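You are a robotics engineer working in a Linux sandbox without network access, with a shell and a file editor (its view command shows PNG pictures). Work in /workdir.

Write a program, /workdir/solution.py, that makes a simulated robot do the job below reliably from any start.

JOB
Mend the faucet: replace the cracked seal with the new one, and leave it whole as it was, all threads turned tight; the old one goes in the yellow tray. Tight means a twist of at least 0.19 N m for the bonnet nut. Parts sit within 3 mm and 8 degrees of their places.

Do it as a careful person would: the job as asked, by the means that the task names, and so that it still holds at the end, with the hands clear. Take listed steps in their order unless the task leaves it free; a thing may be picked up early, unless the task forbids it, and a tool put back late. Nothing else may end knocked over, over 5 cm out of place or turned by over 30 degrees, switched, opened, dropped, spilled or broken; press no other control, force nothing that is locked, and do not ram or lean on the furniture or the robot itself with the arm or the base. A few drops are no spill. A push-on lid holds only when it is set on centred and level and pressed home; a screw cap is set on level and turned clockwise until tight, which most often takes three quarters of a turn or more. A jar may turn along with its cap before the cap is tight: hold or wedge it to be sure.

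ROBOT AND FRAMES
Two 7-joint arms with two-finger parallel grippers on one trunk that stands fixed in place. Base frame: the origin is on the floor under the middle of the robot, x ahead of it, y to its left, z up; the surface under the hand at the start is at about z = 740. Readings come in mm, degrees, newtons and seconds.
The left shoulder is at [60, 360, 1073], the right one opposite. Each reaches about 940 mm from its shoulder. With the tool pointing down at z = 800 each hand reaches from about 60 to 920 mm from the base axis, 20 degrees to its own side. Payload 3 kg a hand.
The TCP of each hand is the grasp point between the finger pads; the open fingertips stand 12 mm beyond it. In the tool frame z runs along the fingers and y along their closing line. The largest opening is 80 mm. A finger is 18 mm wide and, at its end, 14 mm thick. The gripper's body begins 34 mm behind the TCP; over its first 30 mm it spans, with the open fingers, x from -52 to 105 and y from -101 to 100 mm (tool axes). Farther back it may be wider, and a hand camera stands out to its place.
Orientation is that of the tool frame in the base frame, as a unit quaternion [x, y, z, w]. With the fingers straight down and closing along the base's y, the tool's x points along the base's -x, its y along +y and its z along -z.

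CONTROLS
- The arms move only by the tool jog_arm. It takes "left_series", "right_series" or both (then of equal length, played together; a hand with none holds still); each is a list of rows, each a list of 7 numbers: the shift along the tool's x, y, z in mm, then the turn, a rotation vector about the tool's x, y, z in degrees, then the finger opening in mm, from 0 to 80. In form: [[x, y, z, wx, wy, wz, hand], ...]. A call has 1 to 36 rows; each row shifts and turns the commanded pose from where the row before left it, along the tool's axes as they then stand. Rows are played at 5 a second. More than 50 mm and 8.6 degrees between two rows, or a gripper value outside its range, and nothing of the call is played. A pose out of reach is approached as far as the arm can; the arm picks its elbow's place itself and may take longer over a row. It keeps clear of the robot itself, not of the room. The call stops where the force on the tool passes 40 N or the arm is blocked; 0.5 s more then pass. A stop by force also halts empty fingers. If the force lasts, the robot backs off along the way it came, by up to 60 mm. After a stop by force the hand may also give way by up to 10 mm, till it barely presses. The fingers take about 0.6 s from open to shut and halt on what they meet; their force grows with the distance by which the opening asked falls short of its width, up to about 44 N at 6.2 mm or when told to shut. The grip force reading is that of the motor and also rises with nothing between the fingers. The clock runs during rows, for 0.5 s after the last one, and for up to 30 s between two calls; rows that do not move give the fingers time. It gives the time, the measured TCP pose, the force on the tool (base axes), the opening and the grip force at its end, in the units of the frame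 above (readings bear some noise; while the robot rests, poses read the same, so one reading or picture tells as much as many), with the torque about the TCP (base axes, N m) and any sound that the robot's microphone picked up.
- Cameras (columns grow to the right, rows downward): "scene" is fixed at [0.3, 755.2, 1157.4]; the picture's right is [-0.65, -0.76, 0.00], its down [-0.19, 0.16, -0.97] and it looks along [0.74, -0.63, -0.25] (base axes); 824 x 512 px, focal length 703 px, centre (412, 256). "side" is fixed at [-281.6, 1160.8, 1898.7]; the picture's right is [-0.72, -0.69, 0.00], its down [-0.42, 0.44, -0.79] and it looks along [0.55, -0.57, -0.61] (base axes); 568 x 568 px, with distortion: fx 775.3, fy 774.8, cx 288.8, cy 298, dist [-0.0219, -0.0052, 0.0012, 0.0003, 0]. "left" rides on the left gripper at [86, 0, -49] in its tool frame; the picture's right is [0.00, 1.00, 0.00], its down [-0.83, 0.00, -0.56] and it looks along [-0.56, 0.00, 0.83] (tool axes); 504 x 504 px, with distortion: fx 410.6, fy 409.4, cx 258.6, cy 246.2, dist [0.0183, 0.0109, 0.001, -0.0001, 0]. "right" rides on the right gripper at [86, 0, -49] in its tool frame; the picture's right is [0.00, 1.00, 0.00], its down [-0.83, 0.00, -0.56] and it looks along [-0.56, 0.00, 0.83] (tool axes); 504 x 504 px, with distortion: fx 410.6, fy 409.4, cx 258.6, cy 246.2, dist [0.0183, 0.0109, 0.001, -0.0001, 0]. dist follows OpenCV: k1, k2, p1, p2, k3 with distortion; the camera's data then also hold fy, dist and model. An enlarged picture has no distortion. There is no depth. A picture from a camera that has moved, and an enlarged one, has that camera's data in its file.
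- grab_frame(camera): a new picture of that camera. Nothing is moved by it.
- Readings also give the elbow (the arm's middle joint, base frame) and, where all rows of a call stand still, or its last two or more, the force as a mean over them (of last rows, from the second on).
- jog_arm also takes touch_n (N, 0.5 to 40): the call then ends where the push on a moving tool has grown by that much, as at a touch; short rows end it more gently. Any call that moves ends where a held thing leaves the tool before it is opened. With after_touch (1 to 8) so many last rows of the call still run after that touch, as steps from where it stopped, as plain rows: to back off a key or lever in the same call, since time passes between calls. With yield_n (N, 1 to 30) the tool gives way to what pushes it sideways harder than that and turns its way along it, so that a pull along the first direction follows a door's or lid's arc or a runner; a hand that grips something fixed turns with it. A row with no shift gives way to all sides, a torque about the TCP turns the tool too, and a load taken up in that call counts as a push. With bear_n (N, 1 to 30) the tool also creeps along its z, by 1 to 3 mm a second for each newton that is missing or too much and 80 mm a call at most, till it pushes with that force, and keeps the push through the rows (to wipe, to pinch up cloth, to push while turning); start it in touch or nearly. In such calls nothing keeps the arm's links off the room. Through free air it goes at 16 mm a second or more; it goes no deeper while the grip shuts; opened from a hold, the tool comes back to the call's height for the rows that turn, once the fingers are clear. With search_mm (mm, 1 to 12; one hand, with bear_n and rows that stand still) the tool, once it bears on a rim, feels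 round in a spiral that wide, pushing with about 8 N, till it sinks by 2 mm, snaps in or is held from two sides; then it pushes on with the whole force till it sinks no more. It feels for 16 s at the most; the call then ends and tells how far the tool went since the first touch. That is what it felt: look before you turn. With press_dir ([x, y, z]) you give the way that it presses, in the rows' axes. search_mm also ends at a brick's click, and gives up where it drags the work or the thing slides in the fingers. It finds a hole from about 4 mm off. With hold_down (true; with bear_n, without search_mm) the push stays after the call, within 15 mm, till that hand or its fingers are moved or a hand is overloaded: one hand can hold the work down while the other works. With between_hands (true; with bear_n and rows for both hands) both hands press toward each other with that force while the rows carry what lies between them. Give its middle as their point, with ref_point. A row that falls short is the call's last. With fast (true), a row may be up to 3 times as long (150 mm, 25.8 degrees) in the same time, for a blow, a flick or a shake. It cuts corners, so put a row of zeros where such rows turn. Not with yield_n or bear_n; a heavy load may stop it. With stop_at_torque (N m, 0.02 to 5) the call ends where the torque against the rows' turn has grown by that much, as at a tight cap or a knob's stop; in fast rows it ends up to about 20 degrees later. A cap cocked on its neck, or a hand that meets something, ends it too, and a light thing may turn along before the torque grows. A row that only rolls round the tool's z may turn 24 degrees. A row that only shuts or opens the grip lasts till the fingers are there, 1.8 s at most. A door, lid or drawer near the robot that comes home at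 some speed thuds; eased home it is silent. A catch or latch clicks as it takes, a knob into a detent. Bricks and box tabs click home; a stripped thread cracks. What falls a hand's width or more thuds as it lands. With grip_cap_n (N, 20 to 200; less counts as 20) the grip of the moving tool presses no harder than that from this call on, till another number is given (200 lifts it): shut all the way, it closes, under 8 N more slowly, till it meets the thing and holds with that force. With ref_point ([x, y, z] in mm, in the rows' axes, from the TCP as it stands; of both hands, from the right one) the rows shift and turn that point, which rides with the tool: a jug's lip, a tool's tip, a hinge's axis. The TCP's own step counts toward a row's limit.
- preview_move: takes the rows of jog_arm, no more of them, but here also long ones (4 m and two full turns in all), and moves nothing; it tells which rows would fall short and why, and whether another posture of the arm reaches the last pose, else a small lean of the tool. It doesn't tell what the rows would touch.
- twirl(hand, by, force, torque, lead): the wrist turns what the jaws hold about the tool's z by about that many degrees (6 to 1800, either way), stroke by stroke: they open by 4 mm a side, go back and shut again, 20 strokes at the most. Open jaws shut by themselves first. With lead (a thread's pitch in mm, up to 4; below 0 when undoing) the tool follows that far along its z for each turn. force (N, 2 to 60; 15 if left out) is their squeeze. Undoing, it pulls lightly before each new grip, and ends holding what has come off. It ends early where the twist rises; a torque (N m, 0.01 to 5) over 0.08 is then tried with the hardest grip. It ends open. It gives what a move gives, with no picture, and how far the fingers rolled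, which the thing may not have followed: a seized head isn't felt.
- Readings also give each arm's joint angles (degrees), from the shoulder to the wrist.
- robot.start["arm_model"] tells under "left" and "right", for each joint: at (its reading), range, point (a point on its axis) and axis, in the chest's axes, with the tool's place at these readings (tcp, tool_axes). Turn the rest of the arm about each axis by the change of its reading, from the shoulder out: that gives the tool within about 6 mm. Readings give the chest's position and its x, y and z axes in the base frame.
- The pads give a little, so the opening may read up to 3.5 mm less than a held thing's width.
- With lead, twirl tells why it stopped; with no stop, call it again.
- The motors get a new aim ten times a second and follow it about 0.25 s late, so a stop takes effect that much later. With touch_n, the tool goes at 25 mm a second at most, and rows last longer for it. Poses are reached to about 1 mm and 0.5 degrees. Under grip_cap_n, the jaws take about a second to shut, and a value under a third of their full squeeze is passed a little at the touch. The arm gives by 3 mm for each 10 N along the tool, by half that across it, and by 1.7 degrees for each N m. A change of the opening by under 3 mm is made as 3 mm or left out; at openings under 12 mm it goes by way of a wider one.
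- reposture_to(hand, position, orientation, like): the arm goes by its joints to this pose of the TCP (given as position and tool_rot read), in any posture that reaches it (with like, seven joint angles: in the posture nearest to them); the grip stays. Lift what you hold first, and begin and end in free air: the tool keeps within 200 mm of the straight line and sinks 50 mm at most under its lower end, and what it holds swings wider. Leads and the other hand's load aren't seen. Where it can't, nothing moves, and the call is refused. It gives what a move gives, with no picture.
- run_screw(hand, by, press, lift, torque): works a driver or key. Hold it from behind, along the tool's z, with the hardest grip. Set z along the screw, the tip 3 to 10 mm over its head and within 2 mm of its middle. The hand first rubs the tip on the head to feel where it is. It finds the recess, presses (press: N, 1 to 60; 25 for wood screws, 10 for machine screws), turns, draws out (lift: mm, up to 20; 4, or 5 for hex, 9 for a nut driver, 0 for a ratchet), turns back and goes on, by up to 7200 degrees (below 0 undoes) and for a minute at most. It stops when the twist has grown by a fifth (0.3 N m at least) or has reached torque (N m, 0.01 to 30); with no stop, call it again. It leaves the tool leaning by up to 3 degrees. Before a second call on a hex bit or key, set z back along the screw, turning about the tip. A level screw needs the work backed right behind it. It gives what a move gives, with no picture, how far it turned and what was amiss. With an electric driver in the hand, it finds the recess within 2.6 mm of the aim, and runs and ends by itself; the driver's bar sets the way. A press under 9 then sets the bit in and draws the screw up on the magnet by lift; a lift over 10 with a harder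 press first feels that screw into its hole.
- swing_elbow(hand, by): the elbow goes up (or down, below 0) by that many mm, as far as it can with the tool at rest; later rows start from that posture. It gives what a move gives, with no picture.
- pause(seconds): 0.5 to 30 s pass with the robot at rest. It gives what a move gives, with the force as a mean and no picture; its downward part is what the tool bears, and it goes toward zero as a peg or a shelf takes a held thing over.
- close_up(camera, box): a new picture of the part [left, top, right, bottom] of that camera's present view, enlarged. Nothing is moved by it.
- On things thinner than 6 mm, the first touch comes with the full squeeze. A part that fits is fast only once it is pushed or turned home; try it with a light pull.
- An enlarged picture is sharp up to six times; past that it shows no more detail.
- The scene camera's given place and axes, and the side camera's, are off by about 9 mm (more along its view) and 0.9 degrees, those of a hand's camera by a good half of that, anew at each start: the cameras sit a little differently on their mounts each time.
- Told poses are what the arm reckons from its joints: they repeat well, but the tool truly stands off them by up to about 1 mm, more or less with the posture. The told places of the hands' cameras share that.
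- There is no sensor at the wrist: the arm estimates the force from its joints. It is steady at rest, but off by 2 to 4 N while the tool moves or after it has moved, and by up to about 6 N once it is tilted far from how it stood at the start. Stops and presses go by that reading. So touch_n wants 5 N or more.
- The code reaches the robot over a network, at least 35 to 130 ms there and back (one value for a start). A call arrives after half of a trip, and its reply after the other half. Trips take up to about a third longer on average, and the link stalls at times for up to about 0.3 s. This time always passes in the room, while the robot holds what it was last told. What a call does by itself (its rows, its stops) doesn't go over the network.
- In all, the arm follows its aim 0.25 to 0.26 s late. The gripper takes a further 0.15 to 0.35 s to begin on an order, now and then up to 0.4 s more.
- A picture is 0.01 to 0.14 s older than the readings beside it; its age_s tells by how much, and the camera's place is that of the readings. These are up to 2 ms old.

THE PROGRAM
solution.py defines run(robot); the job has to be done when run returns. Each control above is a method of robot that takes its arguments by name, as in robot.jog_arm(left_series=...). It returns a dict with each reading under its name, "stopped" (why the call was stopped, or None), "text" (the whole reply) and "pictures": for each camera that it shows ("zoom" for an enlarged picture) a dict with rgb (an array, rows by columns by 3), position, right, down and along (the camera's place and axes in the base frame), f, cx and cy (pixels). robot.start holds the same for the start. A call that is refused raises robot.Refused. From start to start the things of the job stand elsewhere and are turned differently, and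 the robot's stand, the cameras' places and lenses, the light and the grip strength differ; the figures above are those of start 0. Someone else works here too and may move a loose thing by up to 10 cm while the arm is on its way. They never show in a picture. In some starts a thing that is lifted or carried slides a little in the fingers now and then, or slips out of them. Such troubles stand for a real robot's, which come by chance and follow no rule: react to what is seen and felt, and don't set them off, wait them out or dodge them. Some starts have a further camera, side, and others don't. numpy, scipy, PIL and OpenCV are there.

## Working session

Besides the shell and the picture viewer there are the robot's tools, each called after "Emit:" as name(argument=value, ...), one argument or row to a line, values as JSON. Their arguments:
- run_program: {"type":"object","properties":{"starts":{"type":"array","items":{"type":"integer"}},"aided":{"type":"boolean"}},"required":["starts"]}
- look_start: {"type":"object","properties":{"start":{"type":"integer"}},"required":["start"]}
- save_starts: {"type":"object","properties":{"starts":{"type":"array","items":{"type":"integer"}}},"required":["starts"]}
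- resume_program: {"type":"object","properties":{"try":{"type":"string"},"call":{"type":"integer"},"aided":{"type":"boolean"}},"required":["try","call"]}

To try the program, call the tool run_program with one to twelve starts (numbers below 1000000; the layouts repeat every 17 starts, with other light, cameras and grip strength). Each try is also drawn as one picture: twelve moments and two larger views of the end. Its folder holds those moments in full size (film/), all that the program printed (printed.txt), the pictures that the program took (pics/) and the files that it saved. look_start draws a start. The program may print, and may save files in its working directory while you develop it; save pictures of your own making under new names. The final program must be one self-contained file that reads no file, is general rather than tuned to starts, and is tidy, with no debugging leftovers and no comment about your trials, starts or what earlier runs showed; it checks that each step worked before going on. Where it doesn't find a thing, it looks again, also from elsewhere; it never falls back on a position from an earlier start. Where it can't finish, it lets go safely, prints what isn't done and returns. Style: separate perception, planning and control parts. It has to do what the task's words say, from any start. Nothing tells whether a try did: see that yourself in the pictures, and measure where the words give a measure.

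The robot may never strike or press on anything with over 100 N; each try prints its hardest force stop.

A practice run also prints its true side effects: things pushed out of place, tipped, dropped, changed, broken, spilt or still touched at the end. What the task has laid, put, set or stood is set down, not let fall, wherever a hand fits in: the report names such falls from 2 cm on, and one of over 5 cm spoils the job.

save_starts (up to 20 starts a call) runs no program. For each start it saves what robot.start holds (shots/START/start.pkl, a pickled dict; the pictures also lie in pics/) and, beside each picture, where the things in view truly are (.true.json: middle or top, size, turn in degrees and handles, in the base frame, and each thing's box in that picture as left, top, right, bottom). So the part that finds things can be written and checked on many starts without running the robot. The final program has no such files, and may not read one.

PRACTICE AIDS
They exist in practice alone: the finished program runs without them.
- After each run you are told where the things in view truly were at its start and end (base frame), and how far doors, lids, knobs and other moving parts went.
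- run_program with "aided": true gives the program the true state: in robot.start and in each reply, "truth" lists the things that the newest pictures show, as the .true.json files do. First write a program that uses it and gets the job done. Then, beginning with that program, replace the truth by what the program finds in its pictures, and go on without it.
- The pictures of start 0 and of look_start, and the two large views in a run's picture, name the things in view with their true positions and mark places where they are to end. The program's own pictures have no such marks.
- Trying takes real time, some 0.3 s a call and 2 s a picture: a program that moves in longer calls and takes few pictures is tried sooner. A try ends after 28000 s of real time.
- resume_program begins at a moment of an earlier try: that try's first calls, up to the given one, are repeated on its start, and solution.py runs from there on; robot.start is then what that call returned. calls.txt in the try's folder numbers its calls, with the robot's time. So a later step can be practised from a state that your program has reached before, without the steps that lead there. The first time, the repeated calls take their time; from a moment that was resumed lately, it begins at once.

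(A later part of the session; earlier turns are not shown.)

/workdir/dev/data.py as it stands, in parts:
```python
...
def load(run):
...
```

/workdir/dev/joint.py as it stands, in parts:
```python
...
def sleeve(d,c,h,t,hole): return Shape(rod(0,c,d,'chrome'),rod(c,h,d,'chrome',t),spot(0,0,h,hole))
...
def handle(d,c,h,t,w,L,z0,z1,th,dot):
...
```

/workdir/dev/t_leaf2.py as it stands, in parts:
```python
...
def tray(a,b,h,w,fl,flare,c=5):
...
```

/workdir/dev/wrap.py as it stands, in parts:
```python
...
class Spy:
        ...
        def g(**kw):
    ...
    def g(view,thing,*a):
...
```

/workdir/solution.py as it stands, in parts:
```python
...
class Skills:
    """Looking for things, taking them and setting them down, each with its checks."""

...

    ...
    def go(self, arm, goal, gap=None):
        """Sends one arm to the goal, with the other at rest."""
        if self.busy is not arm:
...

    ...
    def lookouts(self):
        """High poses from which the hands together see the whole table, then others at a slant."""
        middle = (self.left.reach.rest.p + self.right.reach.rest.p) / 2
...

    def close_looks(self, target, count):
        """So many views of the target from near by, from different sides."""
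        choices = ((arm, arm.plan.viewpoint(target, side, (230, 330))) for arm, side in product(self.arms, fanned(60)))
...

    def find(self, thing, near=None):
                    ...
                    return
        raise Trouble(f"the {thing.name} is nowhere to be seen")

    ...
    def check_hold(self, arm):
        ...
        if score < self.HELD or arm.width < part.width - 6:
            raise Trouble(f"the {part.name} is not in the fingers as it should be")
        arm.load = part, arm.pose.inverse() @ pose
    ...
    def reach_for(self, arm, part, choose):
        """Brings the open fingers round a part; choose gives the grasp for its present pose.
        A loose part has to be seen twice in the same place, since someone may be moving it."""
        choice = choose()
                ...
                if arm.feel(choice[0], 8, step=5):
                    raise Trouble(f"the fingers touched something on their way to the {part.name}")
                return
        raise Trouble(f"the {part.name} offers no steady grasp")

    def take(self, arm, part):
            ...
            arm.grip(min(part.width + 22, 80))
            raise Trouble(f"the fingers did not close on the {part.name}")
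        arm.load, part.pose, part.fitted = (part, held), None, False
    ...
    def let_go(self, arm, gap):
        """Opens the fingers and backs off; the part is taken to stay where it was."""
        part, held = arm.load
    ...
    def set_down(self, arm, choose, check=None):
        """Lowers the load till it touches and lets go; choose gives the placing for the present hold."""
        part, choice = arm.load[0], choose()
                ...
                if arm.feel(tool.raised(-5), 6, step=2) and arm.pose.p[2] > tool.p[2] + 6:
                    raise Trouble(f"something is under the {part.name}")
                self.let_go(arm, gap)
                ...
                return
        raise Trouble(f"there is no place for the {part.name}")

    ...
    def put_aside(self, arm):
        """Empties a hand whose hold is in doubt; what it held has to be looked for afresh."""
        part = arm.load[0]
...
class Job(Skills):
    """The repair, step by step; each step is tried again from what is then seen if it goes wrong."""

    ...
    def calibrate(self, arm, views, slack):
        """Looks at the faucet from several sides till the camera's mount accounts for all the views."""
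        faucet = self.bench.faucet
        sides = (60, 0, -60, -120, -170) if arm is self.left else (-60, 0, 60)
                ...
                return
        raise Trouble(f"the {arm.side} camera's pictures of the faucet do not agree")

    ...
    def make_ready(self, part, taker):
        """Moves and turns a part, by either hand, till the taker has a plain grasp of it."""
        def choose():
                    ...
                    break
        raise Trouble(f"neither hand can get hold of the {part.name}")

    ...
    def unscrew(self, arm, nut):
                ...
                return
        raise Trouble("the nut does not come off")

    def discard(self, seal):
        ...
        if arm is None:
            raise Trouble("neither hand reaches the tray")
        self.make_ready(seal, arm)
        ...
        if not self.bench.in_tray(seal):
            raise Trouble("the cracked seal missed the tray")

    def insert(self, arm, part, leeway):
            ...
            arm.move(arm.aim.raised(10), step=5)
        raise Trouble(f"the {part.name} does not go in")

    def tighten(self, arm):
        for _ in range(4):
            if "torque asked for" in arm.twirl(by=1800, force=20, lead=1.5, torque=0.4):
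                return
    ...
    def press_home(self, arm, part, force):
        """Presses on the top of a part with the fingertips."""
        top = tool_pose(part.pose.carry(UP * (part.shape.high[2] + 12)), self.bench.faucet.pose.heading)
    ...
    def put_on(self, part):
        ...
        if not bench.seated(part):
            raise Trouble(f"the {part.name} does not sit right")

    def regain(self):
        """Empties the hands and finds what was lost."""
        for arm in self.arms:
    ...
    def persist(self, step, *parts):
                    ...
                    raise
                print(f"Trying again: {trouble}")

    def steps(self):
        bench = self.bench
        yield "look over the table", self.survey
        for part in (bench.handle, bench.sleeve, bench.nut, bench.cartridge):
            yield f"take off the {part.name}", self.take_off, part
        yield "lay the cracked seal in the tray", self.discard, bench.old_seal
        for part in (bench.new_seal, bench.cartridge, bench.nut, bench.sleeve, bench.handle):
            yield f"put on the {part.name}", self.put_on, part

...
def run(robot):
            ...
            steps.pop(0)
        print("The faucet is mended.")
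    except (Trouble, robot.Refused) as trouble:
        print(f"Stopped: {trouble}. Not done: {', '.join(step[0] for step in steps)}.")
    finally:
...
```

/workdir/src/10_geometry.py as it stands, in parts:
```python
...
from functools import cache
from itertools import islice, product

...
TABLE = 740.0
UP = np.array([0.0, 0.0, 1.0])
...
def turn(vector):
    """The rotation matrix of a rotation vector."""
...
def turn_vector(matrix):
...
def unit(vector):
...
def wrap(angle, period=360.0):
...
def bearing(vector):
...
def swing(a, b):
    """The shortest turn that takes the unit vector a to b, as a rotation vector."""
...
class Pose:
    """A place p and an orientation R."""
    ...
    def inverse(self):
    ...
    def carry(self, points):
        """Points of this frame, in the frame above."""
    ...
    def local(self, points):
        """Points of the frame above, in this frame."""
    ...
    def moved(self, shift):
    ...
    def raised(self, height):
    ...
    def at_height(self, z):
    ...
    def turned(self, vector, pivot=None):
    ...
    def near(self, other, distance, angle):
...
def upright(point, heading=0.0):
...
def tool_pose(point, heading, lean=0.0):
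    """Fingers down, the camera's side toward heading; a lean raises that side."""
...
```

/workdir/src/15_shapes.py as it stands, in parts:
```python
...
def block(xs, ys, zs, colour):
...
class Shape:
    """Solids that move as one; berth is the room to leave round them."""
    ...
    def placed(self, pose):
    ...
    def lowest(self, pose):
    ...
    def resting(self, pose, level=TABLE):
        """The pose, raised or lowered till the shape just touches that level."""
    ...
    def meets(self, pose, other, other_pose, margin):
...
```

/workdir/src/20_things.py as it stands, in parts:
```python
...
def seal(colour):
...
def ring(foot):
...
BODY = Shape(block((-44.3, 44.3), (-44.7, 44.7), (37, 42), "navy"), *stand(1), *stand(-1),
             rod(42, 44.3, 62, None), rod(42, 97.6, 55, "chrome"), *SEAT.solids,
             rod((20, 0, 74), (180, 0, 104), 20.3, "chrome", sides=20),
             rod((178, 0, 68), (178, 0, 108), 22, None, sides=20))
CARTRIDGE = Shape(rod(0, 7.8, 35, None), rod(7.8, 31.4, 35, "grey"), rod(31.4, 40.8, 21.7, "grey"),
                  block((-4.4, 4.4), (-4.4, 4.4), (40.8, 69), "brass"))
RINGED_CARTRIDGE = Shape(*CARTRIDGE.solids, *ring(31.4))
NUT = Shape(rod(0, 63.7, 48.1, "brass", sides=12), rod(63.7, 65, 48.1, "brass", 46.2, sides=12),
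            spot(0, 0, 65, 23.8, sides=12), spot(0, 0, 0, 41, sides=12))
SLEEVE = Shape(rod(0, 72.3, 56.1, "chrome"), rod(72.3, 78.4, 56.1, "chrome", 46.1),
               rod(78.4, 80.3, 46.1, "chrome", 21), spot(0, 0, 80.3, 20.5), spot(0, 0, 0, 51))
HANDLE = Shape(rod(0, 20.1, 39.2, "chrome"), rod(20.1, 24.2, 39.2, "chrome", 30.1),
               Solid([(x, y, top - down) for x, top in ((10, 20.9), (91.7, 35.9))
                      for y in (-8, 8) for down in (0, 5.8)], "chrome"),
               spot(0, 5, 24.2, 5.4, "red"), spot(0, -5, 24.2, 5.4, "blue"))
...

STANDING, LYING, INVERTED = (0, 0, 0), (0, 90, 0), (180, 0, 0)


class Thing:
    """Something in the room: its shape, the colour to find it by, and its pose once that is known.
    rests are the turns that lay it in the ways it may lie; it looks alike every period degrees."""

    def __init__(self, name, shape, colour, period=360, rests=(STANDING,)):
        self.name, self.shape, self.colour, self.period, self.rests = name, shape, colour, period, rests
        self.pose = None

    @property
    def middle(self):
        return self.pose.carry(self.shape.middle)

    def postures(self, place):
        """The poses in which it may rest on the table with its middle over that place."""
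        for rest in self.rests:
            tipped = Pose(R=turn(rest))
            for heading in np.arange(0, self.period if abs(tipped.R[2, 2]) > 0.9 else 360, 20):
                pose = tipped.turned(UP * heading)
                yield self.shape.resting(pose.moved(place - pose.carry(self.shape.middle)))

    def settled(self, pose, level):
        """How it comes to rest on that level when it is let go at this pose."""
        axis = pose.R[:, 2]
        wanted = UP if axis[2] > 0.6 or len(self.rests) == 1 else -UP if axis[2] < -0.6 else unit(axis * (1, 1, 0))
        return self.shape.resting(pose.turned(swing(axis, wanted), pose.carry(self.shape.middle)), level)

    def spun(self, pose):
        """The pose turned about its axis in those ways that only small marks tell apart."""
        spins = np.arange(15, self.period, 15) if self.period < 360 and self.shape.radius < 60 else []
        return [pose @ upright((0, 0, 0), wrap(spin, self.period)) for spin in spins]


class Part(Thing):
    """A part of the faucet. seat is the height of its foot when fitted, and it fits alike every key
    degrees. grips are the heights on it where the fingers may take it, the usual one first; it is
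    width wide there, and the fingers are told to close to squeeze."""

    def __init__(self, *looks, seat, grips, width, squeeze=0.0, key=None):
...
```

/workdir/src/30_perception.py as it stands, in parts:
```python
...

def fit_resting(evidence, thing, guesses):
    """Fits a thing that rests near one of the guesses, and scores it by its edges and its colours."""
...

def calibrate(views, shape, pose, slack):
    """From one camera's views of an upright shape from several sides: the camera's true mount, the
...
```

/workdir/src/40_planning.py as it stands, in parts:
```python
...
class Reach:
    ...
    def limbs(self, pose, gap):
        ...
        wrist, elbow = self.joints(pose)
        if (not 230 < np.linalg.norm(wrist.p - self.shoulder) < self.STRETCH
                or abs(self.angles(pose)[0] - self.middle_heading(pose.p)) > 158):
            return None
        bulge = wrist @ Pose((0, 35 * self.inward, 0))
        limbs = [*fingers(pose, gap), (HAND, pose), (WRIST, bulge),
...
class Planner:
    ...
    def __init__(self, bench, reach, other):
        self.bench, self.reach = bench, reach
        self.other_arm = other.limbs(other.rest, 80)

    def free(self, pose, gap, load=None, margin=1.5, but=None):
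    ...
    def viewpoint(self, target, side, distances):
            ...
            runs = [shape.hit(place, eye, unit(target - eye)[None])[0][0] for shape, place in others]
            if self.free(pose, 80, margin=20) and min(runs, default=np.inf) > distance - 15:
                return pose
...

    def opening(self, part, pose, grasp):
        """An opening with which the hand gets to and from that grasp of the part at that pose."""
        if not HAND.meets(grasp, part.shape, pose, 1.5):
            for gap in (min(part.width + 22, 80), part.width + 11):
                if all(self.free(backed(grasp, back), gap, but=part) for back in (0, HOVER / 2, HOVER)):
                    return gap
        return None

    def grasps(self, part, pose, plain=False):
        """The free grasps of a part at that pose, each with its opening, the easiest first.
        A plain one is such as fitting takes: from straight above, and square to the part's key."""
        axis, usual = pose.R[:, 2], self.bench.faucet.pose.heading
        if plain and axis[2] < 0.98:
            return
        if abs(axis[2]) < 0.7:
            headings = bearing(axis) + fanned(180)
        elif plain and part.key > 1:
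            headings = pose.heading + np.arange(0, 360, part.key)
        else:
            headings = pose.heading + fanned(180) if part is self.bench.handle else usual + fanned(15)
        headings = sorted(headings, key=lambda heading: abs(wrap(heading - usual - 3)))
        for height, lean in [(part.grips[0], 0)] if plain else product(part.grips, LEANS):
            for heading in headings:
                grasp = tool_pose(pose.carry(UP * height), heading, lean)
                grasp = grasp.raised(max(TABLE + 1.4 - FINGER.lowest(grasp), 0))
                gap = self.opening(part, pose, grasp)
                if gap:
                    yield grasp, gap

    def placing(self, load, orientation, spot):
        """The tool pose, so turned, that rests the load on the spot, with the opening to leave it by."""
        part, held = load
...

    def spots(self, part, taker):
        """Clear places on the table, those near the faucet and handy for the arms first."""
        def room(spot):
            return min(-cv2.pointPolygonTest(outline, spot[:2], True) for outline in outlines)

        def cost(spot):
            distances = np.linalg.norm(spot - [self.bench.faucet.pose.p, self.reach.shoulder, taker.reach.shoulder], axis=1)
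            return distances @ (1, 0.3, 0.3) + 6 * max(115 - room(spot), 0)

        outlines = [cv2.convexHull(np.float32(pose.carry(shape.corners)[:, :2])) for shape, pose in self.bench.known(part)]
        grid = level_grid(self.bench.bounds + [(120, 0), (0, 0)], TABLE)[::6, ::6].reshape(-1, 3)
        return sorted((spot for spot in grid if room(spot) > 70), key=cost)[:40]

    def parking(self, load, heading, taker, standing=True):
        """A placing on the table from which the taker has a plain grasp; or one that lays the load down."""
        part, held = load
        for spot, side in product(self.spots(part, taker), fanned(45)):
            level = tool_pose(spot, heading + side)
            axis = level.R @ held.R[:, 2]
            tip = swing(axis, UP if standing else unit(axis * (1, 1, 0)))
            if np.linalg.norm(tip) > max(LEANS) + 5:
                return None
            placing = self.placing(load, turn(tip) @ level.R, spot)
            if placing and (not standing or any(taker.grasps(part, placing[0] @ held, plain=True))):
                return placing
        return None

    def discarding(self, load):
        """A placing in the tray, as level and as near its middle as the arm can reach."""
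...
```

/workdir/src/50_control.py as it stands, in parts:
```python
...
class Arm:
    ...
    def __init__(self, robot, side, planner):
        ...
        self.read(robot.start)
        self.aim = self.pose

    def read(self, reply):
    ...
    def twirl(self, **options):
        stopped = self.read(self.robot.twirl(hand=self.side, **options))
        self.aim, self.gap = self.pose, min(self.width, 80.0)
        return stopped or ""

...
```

View /workdir/v/a.png

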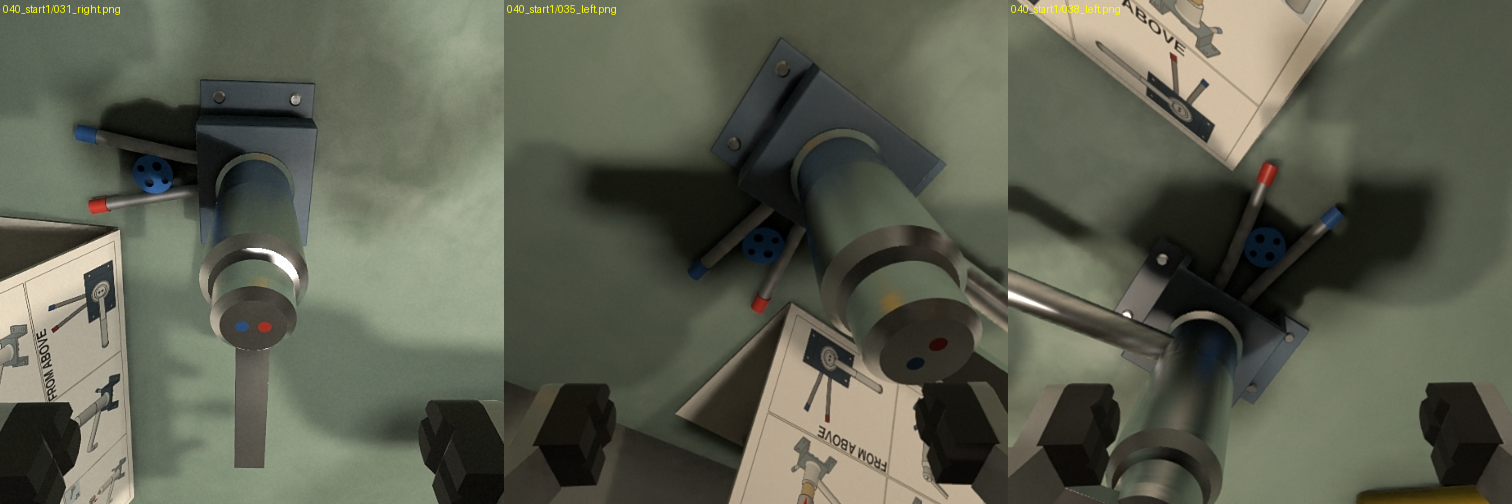

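```bash
cd /workdir; cat > dev/plib.py <<'E'
import sys; sys.path.insert(0,'/workdir/dev')
from data import *
import pickle,time
for f in sorted(glob.glob('/workdir/src/[1-4]*.py')): exec(compile(open(f).read(),f,'exec'))
np.set_printoptions(precision=1, suppress=True, linewidth=200)
START=pickle.load(open('/workdir/shots/0/start.pkl','rb'))
def planners(b):
    l,r=Reach(START,'left'),Reach(START,'right'); return Planner(b,l,r),Planner(b,r,l)
E
cat > dev/t_p.py <<'E'
from plib import *
b=Bench(); b.enclose(np.array([[300,-630],[1025,670.]]))
b.faucet.pose=upright((670,20,740),90); b.leaflet.pose=upright((906,280,740),175); b.tray.pose=upright((599,-276,740),130)
b.new_seal.pose=upright((757,20,740),62)
L,R=planners(b)
nohose=Shape(*[s for i,s in enumerate(BODY.solids) if i not in (3,4,7,8)])
for name,shape in (('hoses',BODY),('nohose',nohose)):
  b.faucet.shape=shape
  for P,n in ((L,'L'),(R,'R')):
    print(name,n,[(round(g.heading),round(np.linalg.norm(swing(-UP,g.R[:,2]))),gap) for g,gap in P.grasps(b.new_seal,b.new_seal.pose)][:30])
b.faucet.shape=BODY
for top in (0,1):
  if top:
    for p in (b.old_seal,b.cartridge,b.nut,b.sleeve,b.handle): b.fit(p)
  for P,n in ((L,'L'),(R,'R')):
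    p=b.faucet.pose.carry((28,-120,0))
    print('probe',top,n,[(h,l) for l in (0,15,25,35,-20) for h in range(-180,180,20) if all(P.free(tool_pose(p+UP*(15.5+k),h,l),0,margin=3) for k in (20,45))])
E
cd dev; python3 t_p.py
```

```text
hoses L []
hoses R []
nohose L [(30, 0, 56), (15, 0, 56), (0, 0, 56), (-15, 0, 56), (-150, 0, 56), (-30, 0, 56), (-45, 0, 45)]
nohose R []
probe 0 L [(-40, 15), (-20, 15), (0, 15), (20, 15), (40, 15), (60, 15), (-20, 25), (0, 25), (20, 25), (40, 25), (-20, 35)]
probe 0 R [(0, 15), (20, 15), (40, 15), (-20, 25), (0, 25), (20, 25), (40, 25), (-20, 35)]
probe 1 L []
probe 1 R []
```

```bash
cd /workdir; python3 - <<'E'
import re
def sub(f,a,b):
    s=open(f).read(); assert s.count(a)==1,(f,a,s.count(a)); open(f,'w').write(s.replace(a,b))
f='src/20_things.py'
s=open(f).read()
s=s[:s.index('STANDING, LYING, INVERTED =')]+'''STANDING, LYING, INVERTED = (0, 0, 0), (0, 90, 0), (180, 0, 0)
PITCH, THREAD_LENGTH = 1.5, 6.3


class Thing:
    """Something in the room: its shape, the colour to find it by, and its pose once that is known.
    rests are the turns that lay it in the ways it may lie; it looks alike every period degrees."""

    def __init__(self, name, shape, colour, period=360, rests=(STANDING,)):
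        self.name, self.shape, self.colour, self.period, self.rests = name, shape, colour, period, rests
        self.shapes = [shape]
        self.pose, self.fitted, self.lost_near = None, False, None

    @property
    def middle(self):
        return self.pose.carry(self.shape.middle)

    def put(self, pose, fitted=False):
        self.pose, self.fitted, self.lost_near = pose, fitted, None

    def lose(self, place):
        self.pose, self.fitted, self.lost_near = None, False, place

    def postures(self, rest, place, level):
        """The poses in which it may rest in that way, with its middle over that place."""
        tipped = Pose(R=turn(rest))
        for heading in np.arange(0, self.period if abs(tipped.R[2, 2]) > 0.9 else 360, 20):
            pose = tipped.turned(UP * heading)
            yield self.shape.resting(pose.moved(place - pose.carry(self.shape.middle)), level)

    def upward(self, rest, near):
        """Its own direction that points up in that rest; where it can roll, the one nearest to near."""
        rolls = rest is LYING and self.period < 360
        return unit(near * (1, 1, 0) + (1e-6, 0, 0)) if rolls else turn(rest)[2]

    def settled(self, pose, level):
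        """How it comes to rest on that level when it is let go at this pose."""
        now = pose.R[2]
        up = max((self.upward(rest, now) for rest in self.rests), key=lambda up: up @ now)
        return self.shape.resting(pose.turned(swing(pose.R @ up, UP), pose.carry(self.shape.middle)), level)

    def spun(self, pose):
        """The pose turned about its axis in those ways that only small marks tell apart."""
        spins = np.arange(15, self.period, 15) if self.period < 360 and self.shape.radius < 60 else []
        return [pose @ upright((0, 0, 0), wrap(spin, self.period)) for spin in spins]


class Part(Thing):
    """A part of the faucet. seat is the height of its foot when fitted, and it fits alike every key
    degrees. grips are the heights on it where the fingers may take it, the usual one first; it is
    width wide there, and the fingers are told to close to squeeze."""

    def __init__(self, *looks, seat, grips, width, squeeze=0.0, key=None):
        super().__init__(*looks)
        self.seat, self.grips, self.width, self.squeeze = Pose(UP * seat), grips, width, squeeze
        self.key = key or self.period
        self.opening = min(width + 22, 80)


class Bench:
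    """What is known of the table and of all that stands on it."""

    def __init__(self):
        two_ways, three_ways = (STANDING, LYING), (STANDING, LYING, INVERTED)
        on_edge = [turn_vector(turn((0, 7, 0)) @ turn((angle, 0, 0))) for angle in (90, -90)]
        on_its_back = turn_vector(turn((0, -6, 0)) @ turn(INVERTED))
        self.faucet = Thing("faucet", BODY, "navy")
        self.tray = Thing("tray", TRAY, "brass", 180)
        self.leaflet = Thing("leaflet", LEAFLET, "grey")
        self.old_seal = Part("cracked seal", seal("brown"), "brown", 180, two_ways,
                             seat=116, grips=[14], width=34, squeeze=31)
        self.new_seal = Part("new seal", seal("blue"), "blue", 180, two_ways,
                             seat=116, grips=[13.5], width=34, squeeze=32)
        self.cartridge = Part("cartridge", RINGED_CARTRIDGE, "brass", 90, two_ways,
                              seat=125, grips=[38, 33, 20], width=35, key=360)
        self.ring = Part("ring", Shape(*ring(0)), "red", 1, two_ways,
                         seat=156.4, grips=[13.5], width=34.6, squeeze=32)
        self.nut = Part("nut", NUT, "brass", 30, three_ways, seat=104, grips=[59, 47, 32, 18, 6], width=48)
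        self.sleeve = Part("sleeve", SLEEVE, "grey", 1, three_ways, seat=98, grips=[75.5, 62, 40, 18, 5], width=56)
        self.handle = Part("handle", HANDLE, "grey", 360, [STANDING, *on_edge, on_its_back],
                           seat=181, grips=[15, 1], width=39)
        self.cartridge.shapes.append(CARTRIDGE)
        self.handle.seat = Pose((-0.3, 0, 180.4), turn((0, 4, 0)))
        self.parts = [self.old_seal, self.new_seal, self.cartridge, self.ring, self.nut, self.sleeve, self.handle]
        self.things = [self.faucet, self.tray, self.leaflet, *self.parts]
        self.whole = Thing("faucet", Shape(*BODY.solids, *SLEEVE.placed(self.sleeve.seat),
                                           *HANDLE.placed(self.handle.seat)), "navy")
        self.bounds, self.walls = None, []

    def enclose(self, bounds):
        """Notes the table's bounds; a wall may stand at each of its sides but the robot's."""
        (_, right), (far, left) = self.bounds = bounds
        spans = [((far - 20, far + 300), (right, left)),
                 ((-500, far), (right - 300, right + 10)), ((-500, far), (left - 10, left + 300))]
        self.walls = [(Shape(block(xs, ys, (TABLE, 2000), "grey"), berth=15), Pose()) for xs, ys in spans]

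    def known(self, but=None):
        """The shape and pose of everything whose place is known."""
        return self.walls + [(thing.shape, thing.pose) for thing in self.things
                             if thing.pose is not None and thing is not but]

    def seat(self, part):
        return self.faucet.pose @ part.seat

    def seat_is_open(self, part):
        """Whether the parts that go under it are fitted, and none of those that go over it."""
        if part not in self.parts:
            return False
        fitted = [other for other in self.parts if other.fitted]
        if self.cartridge.fitted and self.cartridge.shape is RINGED_CARTRIDGE:
            fitted.append(self.ring)
        return len(fitted) == max(self.parts.index(part) - 1, 0)

    def seated(self, part):
        """Whether the part was seen to be all the way down and square on its seat."""
        off = self.seat(part).inverse() @ part.pose
        askew = wrap(off.heading, part.period) if part.key > 30 else 0
        return part.fitted and np.linalg.norm(off.p) < 2.3 and off.tilt < 5 and abs(askew) < 6

    def in_tray(self, point):
        return self.tray.pose is not None and (np.abs(self.tray.pose.local(point)) < (55, 40, 30)).all()

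    def level(self, point):
        """The height of what lies under a point near the table."""
        return TABLE + 4.5 * self.in_tray(point)
'''
open(f,'w').write(s)

f='src/30_perception.py'
s=open(f).read()
a=s.index('def fit_resting('); b=s.index('def calibrate(')
s=s[:a]+'''def colour_merit(evidence, thing, pose):
    return max(item.merit(thing.shape, pose, np.zeros((1, 3)))[0] for item in evidence)


def fit_resting(evidence, thing, guesses):
    """Fits a thing that rests near one of the guesses, and scores it by its edges and its colours.
    Several views may also show that a part lies propped on something."""
    views, known = [item.view for item in evidence], evidence[0].known
    slack = (5, 5, 0.5, 0.3, 0.3, 10) if abs(guesses[0].R[2, 2]) > 0.999 else (5, 5, 1.5, 5, 5, 10)
    pose, support = fit_thing(views, thing, guesses, slack, known)
    if len(views) > 1 and isinstance(thing, Part):
        propped, propped_support = fit_outline(views, thing.shape, pose, (5, 5, 4, 12, 12, 12), known, (6, 4, 2, 1, 0.5))
        if propped_support > support + 0.12 and thing.shape.lowest(propped) > TABLE - 2:
            pose, support = propped, propped_support
    return pose, support * colour_merit(evidence, thing, pose)


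def identify(views, thing, known, bounds, level=TABLE):
    """Where within the bounds the thing most likely rests, and its score there."""
    evidence = [Evidence(view, known) for view in views]
    places, matches = likely_places(evidence, thing, bounds, 3), []
    for rest in thing.rests:
        guesses = [pose for place in places for pose in thing.postures(rest, place, level)]
        matches += match_colours(evidence, thing.shape, guesses, min(0.8 * thing.shape.radius, 120), 20)
    least = 0.6 * max([merit for _, merit in matches], default=0)
    return best([(None, 0.0), *(fit_resting(evidence, thing, [pose]) for pose, merit in matches if merit > least)])


def track(view, thing, known):
    """The pose and score of a thing that should rest about where it was seen or put."""
    evidence = [Evidence(view, known)]
    nearby, _ = match_colours(evidence, thing.shape, [thing.pose], 14, 8)[0]
    return fit_resting(evidence, thing, [thing.pose, nearby])


def fit_stacked(views, part, guesses, known, slack=(0.5, 0.5, 3, 2, 2, 6)):
    """The pose and score of a part on the faucet; its score is nil where the colours speak against it."""
    pose, support = fit_thing(views, part, guesses, slack, known)
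    return pose, support * (colour_merit([Evidence(view, known) for view in views], part, pose) > -0.05)


def fit_held(view, part, pose, known):
    """The pose and score of a part that should be in the fingers, but may have slid in them."""
    guesses = [pose.raised(height) for height in (0, -4, -9)]
    return best(fit_outline([view], part.shape, guess, (3, 3, 3, 3, 3, 5), known) for guess in guesses)


'''+s[b:]
open(f,'w').write(s)

f='src/40_planning.py'
sub(f,'''        if (not 230 < np.linalg.norm(wrist.p - self.shoulder) < self.STRETCH
                or abs(self.angles(pose)[0] - self.middle_heading(pose.p)) > 158):
            return None
''','''        if not 230 < np.linalg.norm(wrist.p - self.shoulder) < self.STRETCH:
            return None
''')
sub(f,'''        self.other_arm = other.limbs(other.rest, 80)
''','''        self.other_arm, self.missed = other.limbs(other.rest, 80), []

    def handy(self, pose):
        """Whether the wrist is well within its range there, and the arm has not fallen short of the pose."""
        return (abs(self.reach.angles(pose)[0] - self.reach.middle_heading(pose.p)) < 142
                and not any(pose.near(goal, 70, 25) for goal in self.missed))
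''')
sub(f,"            if self.free(pose, 80, margin=20) and min","            if self.handy(pose) and self.free(pose, 80, margin=20) and min")
s=open(f).read()
a=s.index('    def opening('); b=s.index('    def placing(')
s=s[:a]+'''    def opening(self, part, pose, grasp):
        """An opening with which the hand gets to and from that grasp of the part at that pose."""
        def passes(tool, gap):
            return (self.free(tool, gap, but=part) and not HAND.meets(tool, part.shape, pose, 1.5)
                    and not any(shape.meets(place, part.shape, pose, 0) for shape, place in fingers(tool, gap)))

        gaps = (part.opening, part.width + 11) if self.handy(grasp) else ()
        return next((gap for gap in gaps if all(passes(backed(grasp, back), gap) for back in (0, 20, HOVER))), None)

    def grasps(self, part, pose, plain=False):
        """The free grasps of a part at that pose, each with its opening, the easiest first.
        A plain one is such as fitting takes: from straight above, and square to the part's key."""
        axis, usual = pose.R[:, 2], self.bench.faucet.pose.heading
        if plain and axis[2] < 0.99:
            return
        if abs(axis[2]) < 0.9:
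            headings = bearing(axis) + fanned(180)
        elif plain and part.key > 1:
            headings = pose.heading + np.arange(0, 360, part.key)
        else:
            headings = pose.heading + fanned(90) if part is self.bench.handle else usual + fanned(15)
        headings = sorted(headings, key=lambda heading: abs(wrap(heading - usual - 3)))
        for height, lean in product(part.grips[:1 if plain else None], LEANS[:1 if plain or part.fitted else None]):
            for heading in headings:
                grasp = tool_pose(pose.carry(UP * height), heading, lean)
                grasp = grasp.raised(max(TABLE + 1.4 - FINGER.lowest(grasp), 0))
                gap = self.opening(part, pose, grasp)
                if gap:
                    yield grasp, gap

'''+s[b:]
a=s.index('    def spots('); b=s.index('    def discarding(')
s=s[:a]+'''    def spots(self, part, taker):
        """Clear places on the table, those near the faucet and handy for the arms first."""
        def room(spot):
            return min(-cv2.pointPolygonTest(outline, spot[:2], True) for outline in outlines)

        def cost(spot):
            return np.linalg.norm(spot - anchors, axis=1) @ (1, 0.3, 0.3) + 6 * max(115 - room(spot), 0)

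        anchors = [self.bench.faucet.pose.p, self.reach.shoulder, taker.reach.shoulder]
        outlines = [cv2.convexHull(np.float32(pose.carry(shape.corners)[:, :2]))
                    for shape, pose in self.bench.known(but=part)]
        grid = level_grid(self.bench.bounds + [(120, 0), (0, 0)], TABLE)[::6, ::6].reshape(-1, 3)
        return sorted((spot for spot in grid if room(spot) > 70), key=cost)[:40]

    def parking(self, load, heading, taker, rest=STANDING):
        """A placing on the table in that rest; where the part is to stand, the taker has a plain grasp of it."""
        part, held = load
        up = held.R @ part.upward(rest, -held.R[2])
        if np.linalg.norm(swing(up, -UP)) > max(LEANS) + 8:
            return None
        for spot, side in product(self.spots(part, taker), fanned(45)):
            level = tool_pose(spot, heading + side)
            placing = self.placing(load, level.turned(swing(level.R @ up, UP)).R, spot)
            if placing and (rest is not STANDING or any(taker.grasps(part, placing[0] @ held, plain=True))):
                return placing
        return None

'''+s[b:]
open(f,'w').write(s)

f='src/50_control.py'
sub(f,'''            self.aim = self.pose
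            raise Trouble("the arm fell short of its goal")''','''            self.plan.missed, self.aim = [self.aim, *self.plan.missed[:2]], self.pose
            raise Trouble("the arm fell short of its goal")''')
sub(f,'''        self.aim, self.gap = self.pose, min(self.width, 80.0)
        return stopped or ""''','''        self.aim, self.gap = self.pose, min(self.width, 80.0)
        return stopped or ""''')
E
cat > src/60_skills.py <<'E'


class Skills:
    """Looking for things, taking them and setting them down, each with its checks."""

    SEEN, FITS = 0.22, 0.45

    def __init__(self, robot):
        self.robot, self.bench = robot, Bench()
        left, right = Reach(robot.start, "left"), Reach(robot.start, "right")
        self.left = Arm(robot, "left", Planner(self.bench, left, right))
        self.right = Arm(robot, "right", Planner(self.bench, right, left))
        self.arms, self.busy = (self.left, self.right), self.left

    def go(self, arm, goal, gap=None):
        """Sends one arm to the goal, with the other at rest."""
        if self.busy is not arm:
            self.busy.travel(self.busy.reach.rest, 80)
            self.busy = arm
        arm.travel(goal, gap)

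    def look_from(self, arm, pose):
        self.go(arm, pose, 80)
        return arm.look()

    def lookouts(self):
        """High poses from which the hands together see the whole table, then others at a slant."""
        middle = (self.left.reach.rest.p + self.right.reach.rest.p) / 2
        yield self.right, self.right.reach.rest
        yield self.left, self.left.reach.rest
        yield self.left, tool_pose(middle + (80, 40, 0), 180, 14)
        for side, ahead, across in product((0, 70, -70), (280, -80), (140, 420, -100, -300)):
            arm = self.left if across > 0 else self.right
            pose = arm.plan.viewpoint(Pose(middle + (ahead, across, 0)).at_height(TABLE).p, side, (520, 430))
            if pose:
                yield arm, pose

    def close_looks(self, target, count, distances=(230, 330)):
        """So many views of the target from near by, from different sides."""
        choices = ((arm, arm.plan.viewpoint(target, side, distances)) for arm, side in product(self.arms, fanned(60)))
        return [self.look_from(*choice) for choice in islice((choice for choice in choices if choice[1]), count)]

    @staticmethod
    def recognise(fit, views, thing, *where):
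        """Fits each shape that the thing may have, and leaves it with the one that fits best."""
        fits = []
        for shape in thing.shapes:
            thing.shape = shape
            fits.append((*fit(views, thing, *where), shape))
        pose, score, thing.shape = best(fits)
        return pose, score

    def find_on_faucet(self, part):
        """Looks whether a part lies on its own seat, however askew."""
        seat, known = self.bench.seat(part), self.bench.known()
        views = self.close_looks(seat.carry(part.shape.middle), 2)
        headings = np.arange(0, 360, 30) if part.period == 360 else [0]
        guesses = [seat.raised(height).turned(UP * heading) for height in (0, 7, 14) for heading in headings]
        pose, score = self.recognise(fit_stacked, views, part, guesses, known, (2, 2, 4, 8, 8, 12))
        if score > self.FITS:
            part.put(pose, fitted=True)

    def find_on_table(self, thing):
        """Searches first round the place where the thing was lost, then all over.
        What seems to be the thing has to pass a close look."""
        bench, mistaken = self.bench, []
        first = self.close_looks(Pose(thing.lost_near).at_height(TABLE).p, 1, (380, 300))
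        for view in chain(first, (self.look_from(arm, pose) for arm, pose in self.lookouts())):
            rough, score = self.recognise(identify, [view], thing, bench.known() + mistaken,
                                          bench.bounds - [(80, 0), (0, 0)])
            if score > self.SEEN / 2:
                mistaken.append((thing.shape, rough))
                place = rough.carry(thing.shape.middle)
                pose, score = self.recognise(identify, self.close_looks(place, 2) or [view], thing, bench.known(),
                                             place[:2] + [(-60, -60), (60, 60)], bench.level(place))
                if score > self.SEEN * 1.2:
                    thing.put(pose)
                    return

    def find(self, thing):
        bench = self.bench
        if bench.seat_is_open(thing) and np.linalg.norm((thing.lost_near - bench.faucet.pose.p)[:2]) < 90:
            self.find_on_faucet(thing)
        if thing.pose is None:
            self.find_on_table(thing)
        if thing.pose is None:
            raise Trouble(f"the {thing.name} is nowhere to be seen")
        if thing is bench.cartridge and thing.shape is RINGED_CARTRIDGE:
            bench.ring.put(None)
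        elif thing is bench.cartridge:
            bench.ring.lose(thing.middle if bench.ring.pose is None else bench.ring.middle)

    def measure(self, view, thing, hidden=()):
        """Checks a thing's place in a view; returns by how much that had to change."""
        known, before = [*self.bench.known(but=thing), *hidden], thing.pose
        if thing.fitted:
            guesses = [before, *(self.bench.seat(thing).raised(height) for height in (0, 5, 10, 14))]
            pose, score = fit_stacked([view], thing, guesses, known)
        else:
            pose, score = track(view, thing, known)
        if score < (self.FITS if thing.fitted else self.SEEN):
            thing.lose(thing.middle)
            raise Trouble(f"the {thing.name} is not where it should be")
        thing.pose = pose
        return np.linalg.norm(pose.p - before.p)

    def check_hold(self, arm):
        """Looks how the part now sits in the fingers."""
        part, held = arm.load
        pose, score = fit_held(arm.look(), part, arm.pose @ held, self.bench.known())
        if score < 0.8 * self.FITS or arm.width < part.width - 6:
            raise Trouble(f"the {part.name} is not in the fingers as it should be")
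        arm.load = part, arm.pose.inverse() @ pose

    def reach_for(self, arm, part, choose):
        """Brings the open fingers round a part; choose gives the grasp for its present pose.
        A loose part has to be seen twice in the same place, since someone may be moving it."""
        choice = choose()
        for looks in range(6):
            if choice is None:
                break
            self.go(arm, backed(choice[0]), choice[1])
            steady = self.measure(arm.look(), part) < 1.5 and looks > 0 or part.fitted
            choice = choose()
            if choice and steady and backed(choice[0]).near(arm.aim, 5, 20):
                self.go(arm, backed(choice[0], HOVER - 10), choice[1])
                if arm.feel(choice[0], 8, step=5):
                    raise Trouble(f"the fingers touched something on their way to the {part.name}")
                return
        raise Trouble(f"the {part.name} offers no steady grasp")

    def take(self, arm, part, pull=40):
        """Closes the fingers on the part and eases it off what it rests or sticks on, or else leaves it.
        Returns where it was, as the hand's camera has it."""
        held = arm.pose.inverse() @ part.pose
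        arm.grip(part.squeeze)
        grasp, arm.load = arm.pose, (part, held)
        part.put(None)
        try:
            if abs(arm.width - part.width + 1) > 4:
                raise Trouble(f"the fingers did not close on the {part.name}")
            if arm.feel(arm.aim.raised(16), pull, step=2):
                raise Trouble(f"the {part.name} does not come away")
            self.check_hold(arm)
        except Trouble:
            with suppress(Trouble):
                arm.feel(grasp, 6)
            self.let_go(arm, part.opening)
            part.lose(part.middle)
            raise
        return grasp @ arm.load[1]

    def let_go(self, arm, gap, fitted=False):
        """Opens the fingers and backs off; the part is taken to stay where it was."""
        (part, held), arm.load, arm.aim = arm.load, None, arm.pose
        part.put(arm.pose @ held, fitted)
        arm.grip(gap)
        arm.move(backed(arm.aim), step=12)

    def set_down(self, arm, choose):
        """Lowers the load till it touches and lets go; choose gives the placing for the present hold."""
        part, choice = arm.load[0], choose()
        for _ in range(4):
            if choice is None:
                break
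            self.go(arm, choice[0].raised(25))
            self.check_hold(arm)
            choice = choose()
            if choice and choice[0].raised(25).near(arm.aim, 12, 10):
                tool, gap = choice
                arm.move(tool.raised(10), step=8)
                if arm.feel(tool.raised(-5), 6, step=2) and arm.pose.p[2] > tool.p[2] + 6:
                    raise Trouble(f"something is under the {part.name}")
                self.let_go(arm, gap)
                part.pose = part.settled(part.pose, self.bench.level(part.middle))
                self.measure(arm.look(), part)
                return
        raise Trouble(f"there is no place for the {part.name}")

    def park(self, arm, taker, rest=STANDING):
        self.set_down(arm, lambda: arm.plan.parking(arm.load, arm.aim.heading, taker.plan, rest))

    def put_aside(self, arm):
        """Empties a hand whose hold is in doubt; what it held has to be looked for afresh."""
        part = arm.load[0]
        if arm.grip(0) > 3:
            with suppress(Trouble):
                self.check_hold(arm)
            choices = (arm.plan.parking(arm.load, arm.aim.heading, arm.plan, rest) for rest in part.rests)
            with suppress(Trouble, StopIteration):
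                self.go(arm, next(filter(None, choices))[0].raised(30))
            arm.feel(arm.aim.at_height(TABLE + 12), 6)
        self.let_go(arm, part.opening)
        part.lose(part.middle)

    def make_ready(self, part, taker):
        """Moves and turns a part, by either hand, till the taker has a plain grasp of it."""
        def choose():
            return next(((grasp, gap) for grasp, gap in arm.plan.grasps(part, part.pose) if arm.plan.parking(
                (part, grasp.inverse() @ part.pose), grasp.heading, taker.plan, rest)), None)

        for _ in range(4):
            if any(taker.plan.grasps(part, part.pose, plain=True)):
                return
            for rest, arm in product(part.rests, self.arms):
                if choose():
                    self.reach_for(arm, part, choose)
                    self.take(arm, part)
                    self.park(arm, taker, rest)
                    break
        raise Trouble(f"neither hand can get hold of the {part.name}")

    def reach_plainly(self, arm, part):
        self.make_ready(part, arm)
        self.reach_for(arm, part, lambda: next(arm.plan.grasps(part, part.pose, plain=True), None))

    def regain(self):
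        """Empties the hands and finds what was lost."""
        for arm in self.arms:
            if arm.load:
                self.put_aside(arm)
        for thing in self.bench.things:
            if thing.lost_near is not None:
                self.find(thing)
E
cat > src/70_job.py <<'E'


# ----------------------------------------------------------------------- job

class Job(Skills):
    """The repair, step by step; each step is tried again from what is then seen if it goes wrong."""

    ATTEMPTS = 10

    def __init__(self, robot):
        super().__init__(robot)
        self.shots, self.more_shots = [], self.lookouts()
        self.nudges = cycle([(0, 0), (0, 0), (0.7, 0), (-0.7, 0), (0, 0.7), (0, -0.7), (1.4, 0), (-1.4, 0)])

    def shoot(self):
        """Adds a view from the next lookout to the survey; returns whether there was one left."""
        for arm, pose in islice(self.more_shots, 1):
            self.shots.append((arm, self.look_from(arm, pose)))
            return True
        return False

    def spot(self, thing):
        """Finds a thing in the survey's views, and takes more of them if they do not show it."""
        while True:
            views = [view for _, view in self.shots]
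            pose, score = identify(views, thing, self.bench.known(but=thing), self.bench.bounds)
            if score > self.SEEN:
                thing.put(pose)
                return
            if not self.shoot():
                raise Trouble(f"the {thing.name} is nowhere to be seen")

    def survey(self):
        bench = self.bench
        while len(self.shots) < 3 and self.shoot():
            bench.enclose(table_bounds([view for _, view in self.shots]))
        if bench.faucet.pose is None:
            self.spot(bench.whole)
            self.place_faucet(bench.whole.pose)
        self.spot(bench.leaflet)

    def place_faucet(self, pose):
        bench = self.bench
        bench.faucet.pose = upright(pose.at_height(TABLE).p, pose.heading)
        for part in (bench.old_seal, bench.cartridge, bench.nut, bench.sleeve, bench.handle):
            part.put(bench.seat(part), fitted=True)

    def calibrate(self, arm):
        """Looks at the faucet from several sides till the camera's mount accounts for all the views.
        The left camera, which guides the fitting, also fixes the faucet's place."""
        faucet, views = self.bench.faucet, [view for owner, view in self.shots if owner is arm]
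        sides, slack = ((60, 0, -60, -120, -170), 10.0) if arm is self.left else ((-60, 0, 60), 0.5)
        for offset, enough in ((0, 0.5), (-25, 0.5), (20, 0.35)):
            poses = [arm.plan.viewpoint(faucet.pose.carry(UP * 140), side + offset, (240, 300, 380)) for side in sides]
            views += [self.look_from(arm, pose) for pose in poses if pose]
            mount, pose, support = calibrate(views, self.bench.whole.shape, faucet.pose, slack)
            if support > enough and len(views) >= len(sides):
                arm.camera.mount = mount
                if arm is self.left:
                    self.place_faucet(pose)
                return
        raise Trouble(f"the {arm.side} camera's pictures of the faucet do not agree")

    def pick(self, part):
        """Takes a part in the left hand, from the table or off the faucet."""
        arm, bench = self.left, self.bench
        self.reach_plainly(arm, part)
        if part is bench.nut and part.fitted:
            self.unscrew(arm, part)
            self.take(arm, part, pull=15)
        elif part is bench.old_seal and bench.seated(part):
            shift = (self.take(arm, part).p - bench.seat(part).p) * (1, 1, 0)
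            bench.faucet.pose = bench.faucet.pose.moved(shift * (np.linalg.norm(shift) < 3))
        else:
            self.take(arm, part)

    def unscrew(self, arm, nut):
        """Turns the nut back by as much thread as its height leaves, and a little more."""
        top = self.bench.seat(nut).p[2] + THREAD_LENGTH
        turns = np.clip((top - nut.pose.p[2]) / PITCH, 0, 4.25) + 0.75
        lifted = "come off" in arm.twirl(by=-360 * turns, force=30, lead=-PITCH)
        height = arm.pose.p[2] - nut.grips[0]
        nut.pose = upright(arm.pose.at_height(height if lifted else min(height, top)).p, arm.pose.heading)

    def take_off(self, part):
        if part.fitted:
            self.pick(part)
            self.park(self.left, self.left)

    def lies_in_tray(self, seal):
        """Whether the seal was last seen in the tray, and a new look bears that out."""
        bench = self.bench
        for view in self.close_looks(bench.tray.middle, 1) if bench.in_tray(seal.middle) else ():
            self.measure(view, bench.tray)
            self.measure(view, seal)
        return bench.in_tray(seal.middle)

    def discard(self, seal):
        """Lays the cracked seal in the tray, with a hand that reaches it."""
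        if self.lies_in_tray(seal):
            return
        load = seal, tool_pose(UP * seal.grips[0], 0).inverse()
        arm = next((arm for arm in self.arms if arm.plan.discarding(load)), None)
        if arm is None:
            raise Trouble("neither hand reaches the tray")
        if arm is self.left:
            self.pick(seal)
        else:
            self.take_off(seal)
            self.reach_plainly(arm, seal)
            self.take(arm, seal)
        for tool, _ in filter(None, [arm.plan.discarding(arm.load)]):
            self.go(arm, tool.raised(130))
            self.measure(arm.look(), self.bench.tray, hidden=[(seal.shape, arm.pose @ arm.load[1])])
        self.set_down(arm, lambda: arm.plan.discarding(arm.load))
        if not self.lies_in_tray(seal):
            raise Trouble("the cracked seal missed the tray")

    def insert(self, arm, part):
        """Lowers the held part onto its seat till it is down, or on its thread or its catch."""
        bench = self.bench
        leeway = {bench.nut: 9, bench.sleeve: 9, bench.new_seal: 4}.get(part, 3)
        for spin in (0, 90, 0, -90):
            seating = arm.plan.seating(arm.load)
            entry = arm.plan.clear_of(seating, arm.width, arm.load).p[2] - seating.p[2]
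            self.go(arm, seating.raised(entry + 4))
            self.check_hold(arm)
            seating = arm.plan.seating(arm.load)
            seating = seating.moved(seating.R @ (*next(self.nudges), 0))
            arm.move(seating.raised(entry), step=4)
            arm.move(seating.raised(entry - 4), step=2)
            arm.feel(seating.raised(-4), 7)
            if arm.pose.p[2] - seating.p[2] < leeway:
                return
            arm.move(arm.aim.raised(10), step=5)
        raise Trouble(f"the {part.name} does not go in")

    def tighten(self, arm):
        return any("torque asked for" in arm.twirl(by=1800, force=20, lead=PITCH, torque=0.4) for _ in range(2))

    def press_home(self, arm, part):
        """Presses on the top of a part with the fingertips."""
        top = tool_pose(part.pose.carry(UP * (part.shape.high[2] + 12)), self.bench.faucet.pose.heading)
        self.go(arm, top.raised(8), part.width - 26)
        arm.feel(top.raised(-20), 30)
        arm.move(top.raised(10), step=12)

    def inspect(self, part):
        """Looks at a fitted part from where the hand would reach for it."""
        seat = self.bench.seat(part)
        self.go(self.left, backed(tool_pose(seat.carry(UP * part.grips[0]), seat.heading)), part.opening)
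        self.measure(self.left.look(), part)

    def put_on(self, part):
        arm, bench, firm = self.left, self.bench, True
        if part is bench.ring and bench.cartridge.shape is RINGED_CARTRIDGE:
            bench.cartridge.shape = CARTRIDGE
            part.put(bench.seat(part), fitted=True)
        if part is bench.nut or not bench.seated(part):
            self.pick(part)
            self.insert(arm, part)
            firm = part is not bench.nut or self.tighten(arm)
            self.let_go(arm, part.opening, fitted=True)
        if part is bench.sleeve:
            self.press_home(arm, part)
        self.inspect(part)
        if not (firm and bench.seated(part)):
            raise Trouble(f"the {part.name} does not sit right")

    def persist(self, step, *things):
        self.nudges = cycle([(0, 0), (0, 0), (0.7, 0), (-0.7, 0), (0, 0.7), (0, -0.7), (1.4, 0), (-1.4, 0)])
        for attempts_left in reversed(range(self.ATTEMPTS)):
            try:
                self.regain()
                return step(*things)
            except (Trouble, self.robot.Refused) as trouble:
                if not attempts_left:
                    raise
                print(f"Trying again: {trouble}")

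    def steps(self):
        bench = self.bench
        yield "look over the table", self.survey
        for arm in self.arms:
            yield f"calibrate the {arm.side} camera", self.calibrate, arm
        for thing in (bench.leaflet, bench.tray, bench.new_seal):
            yield f"find the {thing.name}", self.spot, thing
        for part in (bench.handle, bench.sleeve, bench.nut, bench.cartridge):
            yield f"take off the {part.name}", self.take_off, part
        yield "lay the cracked seal in the tray", self.discard, bench.old_seal
        for part in (bench.new_seal, bench.cartridge, bench.ring, bench.nut, bench.sleeve, bench.handle):
            yield f"put on the {part.name}", self.put_on, part
        yield "see that the cracked seal is still in the tray", self.discard, bench.old_seal

    def stand_clear(self):
        for arm in self.arms:
            with suppress(Trouble, self.robot.Refused):
                if arm.load:
                    self.put_aside(arm)
        with suppress(Trouble, self.robot.Refused):
            self.busy.travel(self.busy.reach.rest, 80)


def run(robot):
    job = Job(robot)
    steps = list(job.steps())
    try:
        while steps:
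            job.persist(*steps[0][1:])
            steps.pop(0)
        print("The faucet is mended.")
    except (Trouble, robot.Refused) as trouble:
        print(f"Stopped: {trouble}. Not done: {', '.join(step[0] for step in steps)}.")
    finally:
        job.stand_clear()
E
sed -i 's/from itertools import islice, product/from itertools import chain, cycle, islice, product/' src/10_geometry.py; echo ok
```

```text
ok
```

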